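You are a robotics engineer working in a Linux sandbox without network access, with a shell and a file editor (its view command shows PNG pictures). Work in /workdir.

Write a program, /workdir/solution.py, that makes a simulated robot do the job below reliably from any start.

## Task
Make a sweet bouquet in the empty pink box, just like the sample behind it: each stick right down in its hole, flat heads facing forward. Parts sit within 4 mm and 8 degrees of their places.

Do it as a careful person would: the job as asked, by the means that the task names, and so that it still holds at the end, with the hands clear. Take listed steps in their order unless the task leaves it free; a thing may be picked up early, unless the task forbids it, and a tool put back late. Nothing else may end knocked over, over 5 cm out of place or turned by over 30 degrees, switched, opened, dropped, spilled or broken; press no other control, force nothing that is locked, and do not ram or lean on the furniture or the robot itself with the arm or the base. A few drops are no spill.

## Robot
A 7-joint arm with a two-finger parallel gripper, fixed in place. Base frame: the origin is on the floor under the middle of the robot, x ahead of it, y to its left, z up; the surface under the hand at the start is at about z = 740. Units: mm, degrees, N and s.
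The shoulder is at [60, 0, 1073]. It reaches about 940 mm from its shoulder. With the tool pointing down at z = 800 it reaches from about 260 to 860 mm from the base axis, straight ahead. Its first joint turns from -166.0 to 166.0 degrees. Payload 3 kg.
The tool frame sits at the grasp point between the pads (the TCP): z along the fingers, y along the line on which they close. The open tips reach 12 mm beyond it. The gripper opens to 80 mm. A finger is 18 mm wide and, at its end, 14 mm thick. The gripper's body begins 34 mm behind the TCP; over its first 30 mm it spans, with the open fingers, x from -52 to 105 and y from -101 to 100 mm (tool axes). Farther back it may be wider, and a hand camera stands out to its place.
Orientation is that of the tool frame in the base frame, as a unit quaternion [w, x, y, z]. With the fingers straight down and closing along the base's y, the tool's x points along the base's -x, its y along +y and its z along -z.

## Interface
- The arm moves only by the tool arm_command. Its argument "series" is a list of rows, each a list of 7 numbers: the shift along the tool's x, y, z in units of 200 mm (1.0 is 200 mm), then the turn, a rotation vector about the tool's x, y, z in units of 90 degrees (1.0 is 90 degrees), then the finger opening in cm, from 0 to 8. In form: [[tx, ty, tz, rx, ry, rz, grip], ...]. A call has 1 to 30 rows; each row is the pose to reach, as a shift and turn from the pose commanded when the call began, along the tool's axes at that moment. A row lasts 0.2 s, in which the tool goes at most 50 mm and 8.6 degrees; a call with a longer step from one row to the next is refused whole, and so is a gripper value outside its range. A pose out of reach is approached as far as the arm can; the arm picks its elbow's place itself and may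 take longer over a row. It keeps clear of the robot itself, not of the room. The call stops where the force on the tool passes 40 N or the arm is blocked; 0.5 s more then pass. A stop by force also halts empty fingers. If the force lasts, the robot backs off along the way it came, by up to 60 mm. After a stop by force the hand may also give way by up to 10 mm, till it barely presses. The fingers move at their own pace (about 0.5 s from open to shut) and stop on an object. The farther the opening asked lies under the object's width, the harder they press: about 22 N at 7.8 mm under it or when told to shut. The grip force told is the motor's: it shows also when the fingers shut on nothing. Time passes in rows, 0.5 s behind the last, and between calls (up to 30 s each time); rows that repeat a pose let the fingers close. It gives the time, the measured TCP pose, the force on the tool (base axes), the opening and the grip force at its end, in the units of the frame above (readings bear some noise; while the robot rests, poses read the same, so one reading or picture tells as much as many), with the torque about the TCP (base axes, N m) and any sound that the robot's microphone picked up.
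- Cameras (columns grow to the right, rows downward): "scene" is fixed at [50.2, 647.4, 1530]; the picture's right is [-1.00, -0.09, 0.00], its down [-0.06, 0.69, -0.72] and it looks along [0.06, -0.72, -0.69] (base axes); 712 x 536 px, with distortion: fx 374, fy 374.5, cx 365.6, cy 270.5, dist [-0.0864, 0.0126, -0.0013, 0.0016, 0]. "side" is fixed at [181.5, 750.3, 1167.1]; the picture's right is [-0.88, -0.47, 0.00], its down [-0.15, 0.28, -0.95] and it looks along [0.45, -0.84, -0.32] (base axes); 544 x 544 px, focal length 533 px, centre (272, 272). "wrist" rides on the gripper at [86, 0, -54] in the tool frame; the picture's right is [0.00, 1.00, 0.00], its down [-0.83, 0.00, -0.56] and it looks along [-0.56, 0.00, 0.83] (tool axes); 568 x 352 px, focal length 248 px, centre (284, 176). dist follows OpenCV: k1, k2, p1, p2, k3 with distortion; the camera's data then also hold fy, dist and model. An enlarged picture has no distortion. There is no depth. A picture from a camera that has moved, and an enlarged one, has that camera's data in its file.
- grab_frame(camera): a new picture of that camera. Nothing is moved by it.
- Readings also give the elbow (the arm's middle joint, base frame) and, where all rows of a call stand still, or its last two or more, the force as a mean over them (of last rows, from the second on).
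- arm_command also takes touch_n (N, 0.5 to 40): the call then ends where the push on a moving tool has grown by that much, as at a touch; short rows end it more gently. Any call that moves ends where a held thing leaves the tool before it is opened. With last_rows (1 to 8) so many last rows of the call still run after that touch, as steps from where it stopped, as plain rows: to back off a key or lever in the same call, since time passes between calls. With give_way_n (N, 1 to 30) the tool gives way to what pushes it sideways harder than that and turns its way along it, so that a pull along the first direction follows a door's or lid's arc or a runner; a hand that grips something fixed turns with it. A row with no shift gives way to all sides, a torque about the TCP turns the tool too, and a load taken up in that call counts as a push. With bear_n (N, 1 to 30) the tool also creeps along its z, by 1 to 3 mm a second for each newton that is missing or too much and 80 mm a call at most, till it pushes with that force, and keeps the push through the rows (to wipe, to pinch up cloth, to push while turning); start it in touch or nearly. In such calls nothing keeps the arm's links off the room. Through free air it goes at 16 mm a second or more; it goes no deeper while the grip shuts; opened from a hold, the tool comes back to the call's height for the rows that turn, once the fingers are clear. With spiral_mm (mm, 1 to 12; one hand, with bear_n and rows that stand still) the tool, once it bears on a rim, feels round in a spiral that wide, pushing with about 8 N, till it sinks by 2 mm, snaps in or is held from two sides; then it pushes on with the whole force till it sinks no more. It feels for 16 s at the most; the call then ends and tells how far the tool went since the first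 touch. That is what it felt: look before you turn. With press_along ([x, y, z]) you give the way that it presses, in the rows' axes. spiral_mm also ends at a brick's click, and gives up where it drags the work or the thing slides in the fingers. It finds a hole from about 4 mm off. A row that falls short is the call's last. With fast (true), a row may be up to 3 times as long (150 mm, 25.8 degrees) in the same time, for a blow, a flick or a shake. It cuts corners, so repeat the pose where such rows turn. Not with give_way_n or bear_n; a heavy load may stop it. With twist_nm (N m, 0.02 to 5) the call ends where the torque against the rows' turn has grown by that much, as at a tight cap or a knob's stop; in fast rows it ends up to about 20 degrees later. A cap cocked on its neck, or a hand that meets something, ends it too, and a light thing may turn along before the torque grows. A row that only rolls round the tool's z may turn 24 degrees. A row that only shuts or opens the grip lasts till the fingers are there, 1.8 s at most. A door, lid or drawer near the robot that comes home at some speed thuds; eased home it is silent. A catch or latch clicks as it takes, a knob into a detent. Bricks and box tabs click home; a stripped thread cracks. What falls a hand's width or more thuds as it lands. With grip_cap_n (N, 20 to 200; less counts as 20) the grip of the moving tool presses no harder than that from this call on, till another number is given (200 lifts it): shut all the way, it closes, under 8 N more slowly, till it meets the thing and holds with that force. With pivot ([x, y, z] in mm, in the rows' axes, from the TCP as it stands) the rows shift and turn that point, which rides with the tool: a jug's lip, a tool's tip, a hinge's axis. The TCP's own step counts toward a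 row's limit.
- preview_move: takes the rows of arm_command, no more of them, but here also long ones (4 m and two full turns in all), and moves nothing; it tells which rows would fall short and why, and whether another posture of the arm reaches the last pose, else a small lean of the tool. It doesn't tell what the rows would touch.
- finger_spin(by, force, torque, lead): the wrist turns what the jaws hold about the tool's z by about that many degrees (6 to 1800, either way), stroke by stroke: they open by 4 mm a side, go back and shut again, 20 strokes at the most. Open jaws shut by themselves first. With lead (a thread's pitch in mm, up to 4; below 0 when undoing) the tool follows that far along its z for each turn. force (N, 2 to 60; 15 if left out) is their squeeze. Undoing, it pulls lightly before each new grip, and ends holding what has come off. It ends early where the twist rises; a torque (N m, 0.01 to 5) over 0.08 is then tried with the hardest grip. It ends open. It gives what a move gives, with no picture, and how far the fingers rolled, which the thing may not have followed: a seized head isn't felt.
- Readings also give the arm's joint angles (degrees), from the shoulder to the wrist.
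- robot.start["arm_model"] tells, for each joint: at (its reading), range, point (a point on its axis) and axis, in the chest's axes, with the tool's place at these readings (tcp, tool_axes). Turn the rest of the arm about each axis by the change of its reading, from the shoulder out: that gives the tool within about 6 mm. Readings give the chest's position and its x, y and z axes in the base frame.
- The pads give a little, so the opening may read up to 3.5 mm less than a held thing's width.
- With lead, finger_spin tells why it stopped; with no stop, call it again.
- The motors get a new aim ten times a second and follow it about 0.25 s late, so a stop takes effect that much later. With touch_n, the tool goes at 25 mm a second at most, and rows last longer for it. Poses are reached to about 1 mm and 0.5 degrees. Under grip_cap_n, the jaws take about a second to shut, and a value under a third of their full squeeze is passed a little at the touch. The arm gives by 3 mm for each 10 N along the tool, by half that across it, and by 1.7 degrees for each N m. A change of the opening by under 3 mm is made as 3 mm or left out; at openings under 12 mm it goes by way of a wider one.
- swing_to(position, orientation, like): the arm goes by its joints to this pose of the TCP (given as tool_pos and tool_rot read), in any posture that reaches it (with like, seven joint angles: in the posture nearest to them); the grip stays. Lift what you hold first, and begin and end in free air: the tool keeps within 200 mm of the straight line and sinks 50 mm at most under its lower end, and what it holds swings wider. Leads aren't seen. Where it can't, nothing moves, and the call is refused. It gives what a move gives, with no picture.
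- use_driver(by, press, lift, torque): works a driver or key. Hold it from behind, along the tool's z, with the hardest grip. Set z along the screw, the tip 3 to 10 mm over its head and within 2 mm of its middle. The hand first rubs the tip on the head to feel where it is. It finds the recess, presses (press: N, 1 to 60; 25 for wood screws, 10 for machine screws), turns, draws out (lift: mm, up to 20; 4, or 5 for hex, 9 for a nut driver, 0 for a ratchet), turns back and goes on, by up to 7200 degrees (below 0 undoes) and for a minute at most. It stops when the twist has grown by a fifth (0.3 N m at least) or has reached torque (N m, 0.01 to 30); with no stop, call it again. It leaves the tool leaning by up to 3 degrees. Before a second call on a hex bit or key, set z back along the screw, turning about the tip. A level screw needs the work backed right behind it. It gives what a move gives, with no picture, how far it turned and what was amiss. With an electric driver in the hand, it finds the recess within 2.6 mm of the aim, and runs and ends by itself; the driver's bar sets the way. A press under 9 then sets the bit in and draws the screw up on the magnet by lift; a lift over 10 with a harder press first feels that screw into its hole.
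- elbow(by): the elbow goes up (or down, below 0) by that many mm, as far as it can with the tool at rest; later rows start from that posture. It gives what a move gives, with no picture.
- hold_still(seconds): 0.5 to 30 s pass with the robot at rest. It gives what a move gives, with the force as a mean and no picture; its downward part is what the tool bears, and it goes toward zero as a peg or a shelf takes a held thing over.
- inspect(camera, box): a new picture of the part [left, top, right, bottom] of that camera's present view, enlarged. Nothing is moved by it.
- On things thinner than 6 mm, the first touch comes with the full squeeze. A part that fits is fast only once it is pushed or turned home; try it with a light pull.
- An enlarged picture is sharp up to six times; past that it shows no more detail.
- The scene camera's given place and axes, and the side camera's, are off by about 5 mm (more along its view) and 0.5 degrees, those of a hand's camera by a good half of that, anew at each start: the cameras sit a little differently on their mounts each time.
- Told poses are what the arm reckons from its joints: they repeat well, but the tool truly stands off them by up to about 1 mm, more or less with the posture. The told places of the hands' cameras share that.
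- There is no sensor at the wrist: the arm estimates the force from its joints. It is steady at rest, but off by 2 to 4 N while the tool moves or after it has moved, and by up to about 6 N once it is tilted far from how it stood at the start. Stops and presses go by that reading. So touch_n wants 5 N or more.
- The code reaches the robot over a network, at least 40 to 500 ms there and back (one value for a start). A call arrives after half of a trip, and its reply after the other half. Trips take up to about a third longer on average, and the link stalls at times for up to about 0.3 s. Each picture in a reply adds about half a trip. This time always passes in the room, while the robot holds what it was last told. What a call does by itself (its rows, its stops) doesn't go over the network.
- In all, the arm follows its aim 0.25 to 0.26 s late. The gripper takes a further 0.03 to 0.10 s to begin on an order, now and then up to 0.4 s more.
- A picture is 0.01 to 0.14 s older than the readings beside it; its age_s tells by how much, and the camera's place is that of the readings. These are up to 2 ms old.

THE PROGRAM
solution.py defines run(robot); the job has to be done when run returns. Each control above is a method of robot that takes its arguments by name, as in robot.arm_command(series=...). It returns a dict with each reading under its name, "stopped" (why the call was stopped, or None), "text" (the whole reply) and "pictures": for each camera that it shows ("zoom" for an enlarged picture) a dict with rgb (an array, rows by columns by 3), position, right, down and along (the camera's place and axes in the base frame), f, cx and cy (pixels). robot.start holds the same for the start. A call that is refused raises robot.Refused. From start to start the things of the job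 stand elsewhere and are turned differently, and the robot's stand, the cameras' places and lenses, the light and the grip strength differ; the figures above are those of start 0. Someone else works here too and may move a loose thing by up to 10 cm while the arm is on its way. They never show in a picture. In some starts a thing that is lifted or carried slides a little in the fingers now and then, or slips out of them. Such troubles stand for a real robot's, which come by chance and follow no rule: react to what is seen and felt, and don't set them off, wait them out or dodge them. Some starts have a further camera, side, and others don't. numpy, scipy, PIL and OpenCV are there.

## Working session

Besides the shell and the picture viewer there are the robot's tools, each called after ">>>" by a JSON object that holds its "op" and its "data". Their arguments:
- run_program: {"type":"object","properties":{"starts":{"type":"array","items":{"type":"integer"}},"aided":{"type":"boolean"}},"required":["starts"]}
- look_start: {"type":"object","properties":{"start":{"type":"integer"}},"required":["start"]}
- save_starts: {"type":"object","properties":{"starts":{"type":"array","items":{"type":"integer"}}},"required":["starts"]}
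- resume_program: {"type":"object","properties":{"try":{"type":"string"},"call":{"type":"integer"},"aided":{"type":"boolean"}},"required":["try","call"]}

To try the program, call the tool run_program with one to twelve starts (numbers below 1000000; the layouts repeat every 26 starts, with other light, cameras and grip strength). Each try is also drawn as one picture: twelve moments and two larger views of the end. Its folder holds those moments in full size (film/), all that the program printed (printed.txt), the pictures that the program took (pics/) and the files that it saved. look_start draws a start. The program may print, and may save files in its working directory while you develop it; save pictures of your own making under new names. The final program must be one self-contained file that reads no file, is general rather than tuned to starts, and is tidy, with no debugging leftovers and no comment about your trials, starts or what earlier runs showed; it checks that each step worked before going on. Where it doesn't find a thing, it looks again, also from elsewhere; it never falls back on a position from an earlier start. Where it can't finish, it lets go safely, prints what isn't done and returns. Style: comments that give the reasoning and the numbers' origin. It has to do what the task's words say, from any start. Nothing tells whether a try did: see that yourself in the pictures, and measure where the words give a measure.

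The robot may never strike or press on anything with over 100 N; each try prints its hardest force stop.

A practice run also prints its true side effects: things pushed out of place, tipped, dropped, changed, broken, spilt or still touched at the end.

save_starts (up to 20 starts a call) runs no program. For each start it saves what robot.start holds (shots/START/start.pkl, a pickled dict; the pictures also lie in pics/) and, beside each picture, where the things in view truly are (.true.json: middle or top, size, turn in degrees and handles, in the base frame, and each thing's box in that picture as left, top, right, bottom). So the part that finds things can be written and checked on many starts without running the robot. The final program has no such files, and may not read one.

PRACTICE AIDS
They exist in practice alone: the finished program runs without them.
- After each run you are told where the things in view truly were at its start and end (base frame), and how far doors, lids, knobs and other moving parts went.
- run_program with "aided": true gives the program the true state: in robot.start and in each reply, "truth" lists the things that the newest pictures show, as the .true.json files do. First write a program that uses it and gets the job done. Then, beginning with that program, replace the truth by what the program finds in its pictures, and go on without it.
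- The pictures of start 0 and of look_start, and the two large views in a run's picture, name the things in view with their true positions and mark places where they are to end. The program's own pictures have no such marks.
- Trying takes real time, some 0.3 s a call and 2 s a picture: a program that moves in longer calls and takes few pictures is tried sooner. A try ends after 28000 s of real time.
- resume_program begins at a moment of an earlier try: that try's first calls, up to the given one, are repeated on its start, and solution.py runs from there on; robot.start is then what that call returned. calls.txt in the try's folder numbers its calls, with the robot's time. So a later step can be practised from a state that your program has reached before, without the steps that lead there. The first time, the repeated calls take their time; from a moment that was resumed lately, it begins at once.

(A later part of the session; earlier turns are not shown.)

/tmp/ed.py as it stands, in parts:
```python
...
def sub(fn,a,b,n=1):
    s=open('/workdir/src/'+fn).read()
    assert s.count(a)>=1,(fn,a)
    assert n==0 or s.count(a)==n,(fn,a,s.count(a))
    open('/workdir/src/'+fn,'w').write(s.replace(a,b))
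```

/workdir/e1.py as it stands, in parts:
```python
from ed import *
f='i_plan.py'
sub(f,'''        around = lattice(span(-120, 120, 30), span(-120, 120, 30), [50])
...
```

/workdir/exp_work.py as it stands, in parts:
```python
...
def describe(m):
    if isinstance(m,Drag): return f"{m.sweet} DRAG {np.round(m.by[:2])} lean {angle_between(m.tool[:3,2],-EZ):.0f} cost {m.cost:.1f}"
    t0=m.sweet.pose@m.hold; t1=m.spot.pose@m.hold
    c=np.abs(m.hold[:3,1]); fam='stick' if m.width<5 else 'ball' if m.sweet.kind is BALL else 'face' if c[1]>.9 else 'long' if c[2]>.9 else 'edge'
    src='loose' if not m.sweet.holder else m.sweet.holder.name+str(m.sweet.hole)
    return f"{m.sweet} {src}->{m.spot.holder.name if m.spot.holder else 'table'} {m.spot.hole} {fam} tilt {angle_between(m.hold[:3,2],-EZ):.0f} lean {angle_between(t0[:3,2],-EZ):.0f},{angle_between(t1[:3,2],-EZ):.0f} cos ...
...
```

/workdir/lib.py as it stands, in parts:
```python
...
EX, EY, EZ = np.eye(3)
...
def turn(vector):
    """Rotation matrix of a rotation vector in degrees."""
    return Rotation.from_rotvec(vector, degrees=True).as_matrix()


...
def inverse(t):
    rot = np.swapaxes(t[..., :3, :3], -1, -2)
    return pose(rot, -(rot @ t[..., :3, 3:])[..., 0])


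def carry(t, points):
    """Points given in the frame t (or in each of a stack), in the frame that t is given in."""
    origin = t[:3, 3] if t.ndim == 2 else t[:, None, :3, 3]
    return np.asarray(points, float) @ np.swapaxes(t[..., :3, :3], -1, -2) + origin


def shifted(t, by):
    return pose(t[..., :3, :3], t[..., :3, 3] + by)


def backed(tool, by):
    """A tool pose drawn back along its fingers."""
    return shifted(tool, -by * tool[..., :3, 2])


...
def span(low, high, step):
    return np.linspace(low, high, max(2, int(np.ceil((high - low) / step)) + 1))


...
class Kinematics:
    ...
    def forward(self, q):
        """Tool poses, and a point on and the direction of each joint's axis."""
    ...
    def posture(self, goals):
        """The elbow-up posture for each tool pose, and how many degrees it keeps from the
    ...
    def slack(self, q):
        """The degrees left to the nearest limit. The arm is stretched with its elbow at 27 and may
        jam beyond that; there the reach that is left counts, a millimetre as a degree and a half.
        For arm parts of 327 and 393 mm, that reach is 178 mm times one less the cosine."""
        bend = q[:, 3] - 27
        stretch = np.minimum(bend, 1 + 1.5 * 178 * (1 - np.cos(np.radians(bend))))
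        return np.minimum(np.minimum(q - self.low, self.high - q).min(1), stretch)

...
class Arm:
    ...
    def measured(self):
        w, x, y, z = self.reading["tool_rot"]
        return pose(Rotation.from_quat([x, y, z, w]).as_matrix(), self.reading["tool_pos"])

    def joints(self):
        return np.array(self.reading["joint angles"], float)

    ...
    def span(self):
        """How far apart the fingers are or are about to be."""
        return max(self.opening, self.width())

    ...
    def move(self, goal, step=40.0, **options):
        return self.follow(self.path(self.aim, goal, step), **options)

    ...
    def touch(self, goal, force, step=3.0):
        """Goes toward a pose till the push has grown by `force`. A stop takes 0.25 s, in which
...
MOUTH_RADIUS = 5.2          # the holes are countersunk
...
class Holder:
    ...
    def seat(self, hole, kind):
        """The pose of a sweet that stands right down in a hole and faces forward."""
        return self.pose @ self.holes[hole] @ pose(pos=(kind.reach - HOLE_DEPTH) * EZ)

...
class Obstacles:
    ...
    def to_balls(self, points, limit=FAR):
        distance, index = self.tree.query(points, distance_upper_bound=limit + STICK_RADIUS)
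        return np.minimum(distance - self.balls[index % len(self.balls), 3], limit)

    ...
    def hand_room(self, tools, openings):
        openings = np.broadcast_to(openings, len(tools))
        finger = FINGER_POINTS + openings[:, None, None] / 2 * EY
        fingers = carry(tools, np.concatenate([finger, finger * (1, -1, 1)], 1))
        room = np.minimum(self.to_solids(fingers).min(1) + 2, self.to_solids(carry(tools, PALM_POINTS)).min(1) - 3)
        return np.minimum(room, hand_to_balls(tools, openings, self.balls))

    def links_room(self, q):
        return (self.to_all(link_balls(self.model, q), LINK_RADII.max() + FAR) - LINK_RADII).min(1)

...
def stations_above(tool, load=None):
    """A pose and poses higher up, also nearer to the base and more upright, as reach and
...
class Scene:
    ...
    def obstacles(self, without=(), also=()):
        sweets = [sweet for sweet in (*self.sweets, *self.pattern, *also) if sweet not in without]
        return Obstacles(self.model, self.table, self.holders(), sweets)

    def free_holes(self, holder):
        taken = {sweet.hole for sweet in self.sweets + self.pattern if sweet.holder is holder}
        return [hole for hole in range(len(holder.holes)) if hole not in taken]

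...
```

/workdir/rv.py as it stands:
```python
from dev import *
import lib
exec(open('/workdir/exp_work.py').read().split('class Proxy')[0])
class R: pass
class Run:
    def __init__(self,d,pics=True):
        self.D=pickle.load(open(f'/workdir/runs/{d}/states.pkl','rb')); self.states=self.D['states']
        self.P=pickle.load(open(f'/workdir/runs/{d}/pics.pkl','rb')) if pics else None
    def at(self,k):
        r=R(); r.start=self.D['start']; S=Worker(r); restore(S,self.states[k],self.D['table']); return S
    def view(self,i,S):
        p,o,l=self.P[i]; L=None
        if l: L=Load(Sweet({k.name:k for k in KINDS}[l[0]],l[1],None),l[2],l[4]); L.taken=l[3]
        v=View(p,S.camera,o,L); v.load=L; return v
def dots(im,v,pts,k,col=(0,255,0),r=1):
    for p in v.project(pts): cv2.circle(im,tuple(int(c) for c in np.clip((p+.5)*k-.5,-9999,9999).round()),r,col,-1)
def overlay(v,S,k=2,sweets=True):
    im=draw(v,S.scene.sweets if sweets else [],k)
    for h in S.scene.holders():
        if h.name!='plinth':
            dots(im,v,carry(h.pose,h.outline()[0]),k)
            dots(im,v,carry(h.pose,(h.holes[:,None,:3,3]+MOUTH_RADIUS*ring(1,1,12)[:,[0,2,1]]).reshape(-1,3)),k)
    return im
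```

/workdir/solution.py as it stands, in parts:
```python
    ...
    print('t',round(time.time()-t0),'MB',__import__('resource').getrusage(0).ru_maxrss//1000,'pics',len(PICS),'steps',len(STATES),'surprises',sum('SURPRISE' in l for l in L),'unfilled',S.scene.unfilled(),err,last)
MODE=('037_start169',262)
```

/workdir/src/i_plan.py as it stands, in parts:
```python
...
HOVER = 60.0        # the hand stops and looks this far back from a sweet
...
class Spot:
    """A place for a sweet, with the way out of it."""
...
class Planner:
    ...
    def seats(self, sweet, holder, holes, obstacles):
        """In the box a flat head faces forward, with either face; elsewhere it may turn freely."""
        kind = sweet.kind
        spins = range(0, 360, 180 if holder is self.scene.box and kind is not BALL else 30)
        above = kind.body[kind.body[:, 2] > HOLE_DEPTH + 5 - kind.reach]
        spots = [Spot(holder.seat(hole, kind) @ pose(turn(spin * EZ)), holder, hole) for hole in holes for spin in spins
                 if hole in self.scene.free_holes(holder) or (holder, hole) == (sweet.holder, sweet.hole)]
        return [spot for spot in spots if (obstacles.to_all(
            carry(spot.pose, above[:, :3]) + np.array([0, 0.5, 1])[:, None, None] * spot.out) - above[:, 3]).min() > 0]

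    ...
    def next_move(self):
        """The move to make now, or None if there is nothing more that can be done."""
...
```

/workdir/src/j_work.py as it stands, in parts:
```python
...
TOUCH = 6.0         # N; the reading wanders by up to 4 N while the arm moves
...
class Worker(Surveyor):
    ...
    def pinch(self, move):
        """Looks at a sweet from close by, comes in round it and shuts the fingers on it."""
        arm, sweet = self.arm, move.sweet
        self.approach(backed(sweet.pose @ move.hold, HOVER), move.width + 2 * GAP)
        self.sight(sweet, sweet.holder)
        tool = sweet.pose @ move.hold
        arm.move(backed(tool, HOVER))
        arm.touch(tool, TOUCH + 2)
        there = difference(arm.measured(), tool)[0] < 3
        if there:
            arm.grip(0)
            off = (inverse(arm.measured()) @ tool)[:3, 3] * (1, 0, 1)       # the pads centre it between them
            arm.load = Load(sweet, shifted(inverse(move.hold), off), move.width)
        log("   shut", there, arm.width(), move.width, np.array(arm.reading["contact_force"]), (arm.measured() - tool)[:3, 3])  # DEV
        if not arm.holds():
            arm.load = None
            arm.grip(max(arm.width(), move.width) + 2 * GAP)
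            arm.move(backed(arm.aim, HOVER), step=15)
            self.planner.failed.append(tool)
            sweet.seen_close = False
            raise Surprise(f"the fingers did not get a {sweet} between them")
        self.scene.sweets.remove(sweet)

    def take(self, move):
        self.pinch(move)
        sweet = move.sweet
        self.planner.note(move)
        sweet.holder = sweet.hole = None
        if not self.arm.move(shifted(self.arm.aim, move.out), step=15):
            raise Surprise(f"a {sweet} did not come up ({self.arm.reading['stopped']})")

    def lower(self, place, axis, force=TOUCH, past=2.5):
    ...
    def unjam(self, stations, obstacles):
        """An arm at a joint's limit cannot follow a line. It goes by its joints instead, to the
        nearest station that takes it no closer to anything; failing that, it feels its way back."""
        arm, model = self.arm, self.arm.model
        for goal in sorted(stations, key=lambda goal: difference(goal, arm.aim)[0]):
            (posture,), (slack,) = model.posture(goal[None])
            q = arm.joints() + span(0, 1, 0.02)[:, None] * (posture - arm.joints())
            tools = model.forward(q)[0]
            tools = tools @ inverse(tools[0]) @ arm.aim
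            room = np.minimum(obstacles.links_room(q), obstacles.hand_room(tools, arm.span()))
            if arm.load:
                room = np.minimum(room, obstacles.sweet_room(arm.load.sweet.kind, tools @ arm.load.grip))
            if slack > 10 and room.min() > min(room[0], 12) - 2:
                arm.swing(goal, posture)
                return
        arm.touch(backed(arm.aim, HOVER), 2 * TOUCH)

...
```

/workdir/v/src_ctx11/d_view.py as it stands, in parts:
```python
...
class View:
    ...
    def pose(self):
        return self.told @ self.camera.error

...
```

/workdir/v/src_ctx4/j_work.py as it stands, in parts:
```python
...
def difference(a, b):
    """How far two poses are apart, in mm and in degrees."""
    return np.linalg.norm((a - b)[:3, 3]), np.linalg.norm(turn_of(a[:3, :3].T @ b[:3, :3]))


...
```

```bash
cd /workdir && sed -n '/^#19 /,/^#20 /p' runs/037_start159/log.txt | cut -c1-160 | head -8; grep -h -A3 " stick tilt" runs/0[23]*/log.txt | grep "stick tilt\|shut\|SURPR" | sed 's/call.*plan [0-9]*s//' | cut -c1-90 | paste -sd' ' | sed 's/#/\n#/g' | cut -c1-175; cat > t.py <<'E'
from rv import *
S=Run('037_start169',False).at(10); arm=S.arm; ob=S.scene.obstacles(); model=arm.model
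for goal in stations_above(arm.aim)[1:]:
    (posture,), (slack,) = model.posture(goal[None])
    q = arm.joints() + span(0, 1, 0.02)[:, None] * (posture - arm.joints())
    tools = model.forward(q)[0]; tools = tools @ inverse(tools[0]) @ arm.aim
    print(goal[:3,3].round(),slack.round(),ob.links_room(q).min().round(),ob.hand_room(tools,0)[:30:3].round(),(tools[:,2,3].min()-tools[0,2,3]).round())
E
python3 t.py
```

```text
#19 call 404 pic 111 plan 4s blue swirl loose->table None stick tilt 105 lean 15,15 cost 48.3
   sight 100.0 [0.7 0.3 0. ] [ 0.  0. -0.]
   shut True 2.5 4.5 [-1.1 -1.2  0.9] [0.1 0.3 0.1]
      stop 8.7 [0.  1.  0.2]
   down 6.4 True [-0.3  0.5  0. ]
   lies [0.2 2.1 0.6] 0.3 80.0
      TRUE moved swirl lollipop [41.0, 482.0, 746.0] yaw -180.0 tilt 90 314
#20 call 428 pic 114 plan 3s blue swirl loose->box 6 edge tilt 51 lean 40,53 cost 7.5

#7  yellow ball loose->table None stick tilt 75 lean 12,21 cost 43.7    shut True 3.0 4.5 [ 0.4 -0.6  1.6] [-0.7 -0.3  0.4] 
#27  orange toffee loose->stand 1 stick tilt 90 lean 0,90 cost 28.0    shut True 2.9 4.5 [-0.2 -0.1 -1.5] [0.8 0.2 0.1] 
#9  pink swirl loose->box 8 stick tilt 75 lean 15,75 cost 9.8    shut True 2.9 4.5 [-0.1 -0.2  0.8] [ 0.2  0.1 -0.4] 
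#11  blue swirl loose->table None stick tilt 105 lean 15,15 cost 37.7    shut True 2.9 4.5 [-0.5 -0.2  1.5] [ 0.3  0.6 -0.1] 
#3  red ball loose->table None stick tilt 105 lean 18,21 cost 25.4    shut True 2.5 4.5 [0.7 2.6 0.7] [ 0.   0.2 -0.2] 
#11  pink swirl loose->table None stick tilt 90 lean 0,0 cost 35.3    shut True 2.9 4.5 [-0.1  1.9 -0.3] [0.2 0.3 0.4] 
#70  gold star loose->stand 1 stick tilt 90 lean 10,90 cost 162.3    shut True 2.7 4.5 [-2.2 -0.9  1.2] [0.  0.  0.2] 
#0  orange toffee loose->stand 8 stick tilt 75 lean 15,75 cost 18.4    shut True 3.1 4.5 [-0.6 -2.2  1.2] [ 0.1  0.3 -0.4] 
#10  yellow ball loose->table None stick tilt 75 lean 17,21 cost 32.6    shut True 2.8 4.5 [1.2 0.  2.5] [-0.3  0.2  0.7] 
#25  orange toffee loose->stand 0 stick tilt 90 lean 0,90 cost 24.9    shut True 2.9 4.5 [-0.6  0.3  2.2] [-0.3 -0.2  0. ] 
#26  orange toffee loose->table None stick tilt 90 lean 0,0 cost 38.8 SURPRISE a orange toffee slipped out of the fingers 
#16  blue swirl loose->table None stick tilt 90 lean 0,0 cost 36.9    shut True 3.0 4.5 [ 1.5  0.3 -1. ] [0.  0.3 0.1] 
#6  red ball loose->table None stick tilt 90 lean 18,15 cost 24.1    shut True 2.7 4.5 [ 0.5 -1.1  0.5] [-0.7  0.1 -0.3] 
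#9  orange toffee loose->table None stick tilt 105 lean 15,15 cost 38.0    shut True 3.1 4.5 [-0.7  0.   0.5] [-0.3  0.2 -0.3] 
#2  orange toffee loose->stand 8 stick tilt 75 lean 15,75 cost 18.5    shut True 2.7 4.5 [-1.1 -0.1 -0.1] [ 0.5 -0.4  0.5] 
#0  pink bow loose->table None stick tilt 120 lean 59,15 cost 28.2    shut True 2.7 4.5 [ 3.2 -1.4  0.5] [-0.5 -0.5  0.2] 
#10  orange toffee loose->box 13 stick tilt 90 lean 14,90 cost 32.2    shut True 2.7 4.5 [-0.6  0.5 -1.4] [-0.   0.2  0.4] 
#18  blue swirl loose->table None stick tilt 90 lean 0,0 cost 42.6    shut True 2.8 4.5 [ 1.4 -2.   0.7] [ 0.3  0.1 -0.3] 
#27  orange toffee loose->box 13 stick tilt 90 lean 0,90 cost 24.9    shut True 2.8 4.5 [ 0.5 -1.9  0.4] [-0.5 -0.2  0.4] 
#25  orange toffee loose->box 13 stick tilt 90 lean 14,90 cost 24.8    shut True 2.9 4.5 [1.1 0.2 1.3] [0.5 0.3 0. ] 
#14  pink swirl loose->box 8 stick tilt 75 lean 15,75 cost 9.8    shut True 2.7 4.5 [-0.9 -0.4 -0.9] [ 0.2  0.2 -0.4] 
#16  blue swirl loose->table None stick tilt 105 lean 15,15 cost 38.7    shut True 2.3 4.5 [ 0.7 -0.2  0.7] [0.2 0.3 0.4] SURPRISE a blue swirl did not come up (stopped in row
#17  blue swirl loose->table None stick tilt 105 lean 15,15 cost 43.8    shut True 2.3 4.5 [-1.5 -0.1  0.1] [ 0.4 -0.2  0.4] SURPRISE a blue swirl did not come up (stopped in 
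#19  blue swirl loose->table None stick tilt 105 lean 15,15 cost 48.3    shut True 2.5 4.5 [-1.1 -1.2  0.9] [0.1 0.3 0.1] 
#13  yellow ball loose->table None stick tilt 75 lean 9,21 cost 46.1    shut True 3.4 4.5 [-1.3 -0.3  0.2] [-0.7  0.3 -0.3] SURPRISE the arm was stopped on its way (stopped in
#27  orange toffee loose->stand 1 stick tilt 90 lean 0,90 cost 21.9    shut True 3.0 4.5 [-0.1 -1.4  0.7] [-0.1  0.6  0. ]
[ 682. -531.  930.] 27.0 7.0 [  3.  14.   5.  -2.  -8. -13. -16. -18. -19. -18.] 0.0
[ 626. -488.  930.] 55.0 -11.0 [  3.   9.  -4. -15. -23. -28. -31. -31. -29. -25.] 0.0
[ 540. -421.  930.] 65.0 -25.0 [  3.   3. -14. -27. -35. -41. -43. -41. -35. -25.] 0.0
[ 682. -531. 1000.] 18.0 11.0 [  3.  15.   7.   0.  -5. -10. -13. -14. -15. -14.] 0.0
[ 626. -488. 1000.] 51.0 -10.0 [  3.   9.  -4. -14. -22. -27. -29. -30. -28. -24.] 0.0
[ 540. -421. 1000.] 68.0 -24.0 [  3.   4. -13. -26. -34. -39. -41. -39. -33. -23.] 0.0
[ 682. -531. 1080.] -1.0 21.0 [ 3. 21. 17. 13. 11.  9.  7.  7.  6.  7.] 0.0
[ 626. -488. 1080.] 43.0 -4.0 [  3.  11.  -2. -11. -18. -23. -25. -25. -23. -19.] 0.0
[ 540. -421. 1080.] 73.0 -21.0 [  3.   4. -12. -24. -32. -35. -37. -35. -28. -18.] 0.0
[ 682. -531. 1150.] -1.0 21.0 [ 3. 23. 22. 21. 20. 20. 20. 20. 21. 23.] 0.0
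[ 626. -488. 1150.] 31.0 5.0 [  3.  13.   2.  -6. -12. -15. -17. -17. -15. -12.] 0.0
[ 540. -421. 1150.] 65.0 -16.0 [  3.   6.  -9. -21. -28. -31. -31. -29. -22. -13.] 0.0
[ 674. -518.  854.] 36.0 4.0 [  3.  10.   3.  -5. -11. -16. -19. -21. -21. -19.] 0.0
[ 670. -511.  904.] 40.0 1.0 [  3.  12.   2.  -7. -14. -19. -22. -23. -22. -20.] 0.0
```

```bash
cd /workdir && cat > t.py <<'E'
from ed import *
f='j_work.py'
sub(f,'''        arm, model = self.arm, self.arm.model
        for goal in sorted(stations, key=lambda goal: difference(goal, arm.aim)[0]):
''','''        arm, model = self.arm, self.arm.model
        goals = [pose(turn(about * EZ)) @ station for station in stations for about in (0, -20, 20)]
        for goal in sorted(goals, key=lambda goal: difference(goal, arm.aim)[0]):
''')
sub(f,'''        arm.move(backed(tool, HOVER))
        arm.touch(tool, TOUCH + 2)
        there = difference(arm.measured(), tool)[0] < 3
''','''        aim = tool if sweet.holder else shifted(tool, -0.7 * EZ)    # brushing the table is better than pinching too high
        arm.move(backed(aim, HOVER))
        arm.touch(aim, TOUCH + 2)
        there = difference(arm.measured(), tool)[0] < 3
''')
sub(f,'''        if not self.arm.move(shifted(self.arm.aim, move.out), step=15):
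''','''        if not self.arm.move(shifted(self.arm.aim, move.out), step=15):
            self.planner.failed.append(sweet.pose @ move.hold)
''')
f='i_plan.py'
sub(f,'''        spots = [Spot(holder.seat(hole, kind) @ pose(turn(spin * EZ)), holder, hole) for hole in holes for spin in spins
                 if hole in self.scene.free_holes(holder) or (holder, hole) == (sweet.holder, sweet.hole)]
''','''        holes = [hole for hole in holes if (hole in self.scene.free_holes(holder) or (holder, hole) == (sweet.holder, sweet.hole))
                 and obstacles.to_balls(carry(holder.pose @ holder.holes[hole], np.outer(span(0, 30, 3), EZ))).min() > MOUTH_RADIUS]
        spots = [Spot(holder.seat(hole, kind) @ pose(turn(spin * EZ)), holder, hole) for hole in holes for spin in spins]
''')
E
python3 t.py; cat > t.py <<'E'
from rv import *
S=Run('037_start169',False).at(10); arm=S.arm; ob=S.scene.obstacles()
arm.swing=lambda g,q: print('swing',g[:3,3],q); arm.touch=lambda *a: print('touch')
S.unjam(stations_above(arm.aim)[1:],ob)
print(describe(Run('037_start177',False).at(1).planner.next_move()))
print(describe(Run('037_start169',False).at(9).planner.next_move()))
E
python3 t.py; sed -n '/^class Table/,$p' src/d_view.py src/e_find.py | sed -n 1,90p
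```

```text
swing [ 810.6 -256.3  854.5] [-17.5  55.3  -1.1  67.8  -3.8  47.9  24.2]
gold star stand2->stand 0 face tilt 0 lean 2,0 cost 9.0
pink swirl DRAG [-28.  10.] lean 10 cost 35.4
class Table:
    """The table top as far as it has been seen. A wall may stand at any edge but the one
    toward the robot, and whatever else hides the wood for good counts as a pillar of the
    instruction card's height and lean, as that is the only tall thing about."""

    STEP, HALF = 5.0, 1300.0
    PILLAR_HEIGHT = 310.0
    PILLAR_LEAN = np.tan(np.radians(26))    # the card leans back by 30 degrees

    def __init__(self, views, z):
        self.z = z
        self.cells = level_grid((0, 0), self.HALF, self.STEP, z)
        self.hits, self.seen = plan_view(views, ["wood"], self.cells)
        wood = cv2.morphologyEx((self.hits > 0.6 * self.seen).astype(np.uint8), cv2.MORPH_OPEN, disc(4))
        self.found = wood.sum() * self.STEP ** 2 > 300 ** 2
        if not self.found:
            return
        parts, count = ndimage.label(cv2.dilate(wood, disc(12)))
        wood &= parts == np.argmax(ndimage.sum(wood, parts, range(count + 1)))
        # the true rim of the wood, not that of the pictures, lines up with the table's axes
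        rim = (cv2.dilate(wood, disc(1)) > wood) & (cv2.erode(np.uint8(self.seen > 0), disc(6)) > 0)
        rim = self.cells[rim] + np.random.default_rng(0).uniform(-2.5, 2.5, (rim.sum(), 3))

        def sharpness(yaw):
            along = rim @ turn(yaw * EZ)[:, :2] + 2 * self.HALF
            return sum((np.bincount((column / 6).astype(int)) ** 2).sum() for column in along.T)

        self.axes = turn(max(np.arange(0, 90, 0.5), key=sharpness) * EZ)
        along = self.cells[wood > 0] @ self.axes[:, :2]
        self.edges, self.walls = [], []
        for axis, side in itertools.product((0, 1), (-1, 1)):
            # the outermost 100 cells are left out: a strip of 500 by 5 mm
            edge = (side * self.axes[:, axis], np.sort(side * along[:, axis])[-100] + self.STEP)
            self.edges.append(edge)
            if edge[1] > 0:
                self.walls.append(edge)
        self.set_pillars([], [])

    def inside(self, points):
        """Distance from the nearest edge, below zero off the table."""
        return np.min([offset - points @ normal for normal, offset in self.edges], 0)

    def set_pillars(self, holders, sweets):
        """Patches under 60 mm across are sweets or their shadows, and are known better, as
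        the blocks are. Wood that is not joined to the rest is a picture on the card."""
        free = cv2.morphologyEx(np.uint8(self.hits > 0.2 * self.seen + 0.3), cv2.MORPH_OPEN, disc(2))
        for holder in holders:
            free |= holder.distance(self.cells + (holder.pose[2, 3] - self.z) * EZ) < 20
        for sweet in sweets:
            free |= np.linalg.norm((self.cells - sweet.pose[:3, 3])[..., :2], axis=-1) < sweet.kind.half.max()
        parts, count = ndimage.label(free)
        covered = (parts != np.argmax(ndimage.sum(free, parts, range(count + 1)))) & (self.inside(self.cells) > -25)
        self.pillars = cv2.morphologyEx(covered.astype(np.uint8), cv2.MORPH_OPEN, disc(6))
        self.to_pillar = self.STEP * (ndimage.distance_transform_edt(1 - self.pillars)
                                      - ndimage.distance_transform_edt(self.pillars))

    def pillar_distance(self, points):
        index = (points[..., 1::-1].reshape(-1, 2).T + self.HALF) / self.STEP
        return ndimage.map_coordinates(self.to_pillar, index, order=1, mode="nearest").reshape(points.shape[:-1])

    def distance(self, points):
        """Distance from the pillars and from the walls, which stand 20 mm off the edges."""
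        height = points[..., 2] - self.z
        to_robot = min(self.edges, key=lambda edge: edge[1])[0]
        level = self.pillar_distance(points + (self.PILLAR_LEAN * height)[..., None] * to_robot)
        nearest = box_distance(np.stack([level / np.hypot(1, self.PILLAR_LEAN), height - self.PILLAR_HEIGHT], -1))
        for normal, offset in self.walls:
            nearest = np.minimum(nearest, offset + 10 - points @ normal)
        return nearest


def search_holder(holder, views, top):
    """Likely poses of a block, the best first: its top shows its shade, the band round it
    does not. Sweets may hide either, so they count for neither."""
    step, band = 3.0, 5
    cells = level_grid(np.mean([view.tool[:2, 3] for view in views], 0), 810, step, top)
    hits, seen = plan_view(views, [holder.shade], cells)
    seen = seen - plan_view(views, COLOURS, cells)[0]
    evidence = ((2 * hits - seen) / np.maximum(seen, 1)).astype(np.float32)
    inner = tuple(int(n) // 2 * 2 + 1 for n in holder.size[:2] / step)
    outer = tuple(n + 2 * band for n in inner)
    middle = (len(cells) - 1) / 2
    best, best_yaw = np.full(evidence.shape, -9.0), np.zeros(evidence.shape)
    for yaw in range(0, 180, 3):
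        warp = cv2.getRotationMatrix2D((middle, middle), yaw, 1)
        upright = cv2.warpAffine(evidence, warp, evidence.shape)
        within, around = (cv2.boxFilter(upright, -1, size, normalize=False) for size in (inner, outer))
        score = within / np.prod(inner) - (around - within) / (np.prod(outer) - np.prod(inner))
        score = cv2.warpAffine(score, warp, evidence.shape, flags=cv2.INTER_LINEAR | cv2.WARP_INVERSE_MAP)
        best_yaw[score > best] = yaw
```

```bash
cd /workdir && wc -l src/*.py && cat mk.sh fin.sh pa.sh lg.sh
```

```text
   105 src/a_geom.py
   178 src/b_arm.py
   184 src/c_things.py
   180 src/d_view.py
   216 src/e_find.py
   288 src/f_sweets.py
   201 src/g_room.py
   382 src/h_scene.py
   653 src/i_plan.py
   365 src/j_work.py
    24 src/k_run.py
  2776 total
#!/bin/bash
# mk.sh [MODE] : dev build; MODE = None | "'pre'" | "('017_start1',123)"
cd /workdir; (cat src/*.py exp_work.py; echo "MODE=${1:-None}") > solution.py; python3 -m py_compile solution.py && wc -l solution.py
#!/bin/bash
# final build: src without the DEV lines
cd /workdir; python3 - <<'P'
import glob,re
s=''.join(l for f in sorted(glob.glob('src/*.py')) for l in open(f) if '# DEV' not in l)
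open('solution.py','w').write(re.sub(r'\n{4,}','\n\n\n',s))
P
python3 -m py_compile solution.py && wc -l solution.py; grep -n "log(\|describe(" solution.py | grep -v "np.log("; python3 -m pyflakes solution.py 2>/dev/null
#!/bin/bash
# pa.sh SRC... : plan simulation (ps2.py), two at a time; full logs in v/ps/SRC.txt
cd /workdir; python3 -c "import dev"; mkdir -p v/ps
printf '%s\n' "$@" | DEV_NOBUILD=1 OMP_NUM_THREADS=1 xargs -P2 -I{} sh -c "python3 ps2.py {} > v/ps/{}.txt 2>&1"
for n in "$@"; do grep -h "^==\|STUCK \|Error" v/ps/$n.txt | cut -c1-220; done
#!/bin/bash
# lg.sh RUN... : short digest of logs
for d in "$@"; do echo "== $d"; python3 - "$d" <<'P'
import sys,re
L=open(f'/workdir/runs/{sys.argv[1]}/log.txt').read().splitlines(); steps=[]
for l in L:
    if l.startswith('#') or not steps: steps.append([])
    steps[-1].append(l)
for s in steps:
    downs=[l.split()[1] for l in s if l.startswith('   down')]
    odd=[l[:170] for l in s if l.startswith(('SURPRISE','SURVEY','Not','Stopped','While','Trace','SHAKE')) or 'Error' in l]
    h=s[0]; cost=float(h.split('cost ')[1].split()[0]) if 'cost ' in h else 0
    if odd or len(downs)>2 or cost>25 or re.search(r'box(\d+)->',h): print(re.sub(r' call \d+| plan 0s','',h)[:110] if h.startswith('#') else '','|',' '.join(downs)); [print('    ',o) for o in odd]
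P
done
```

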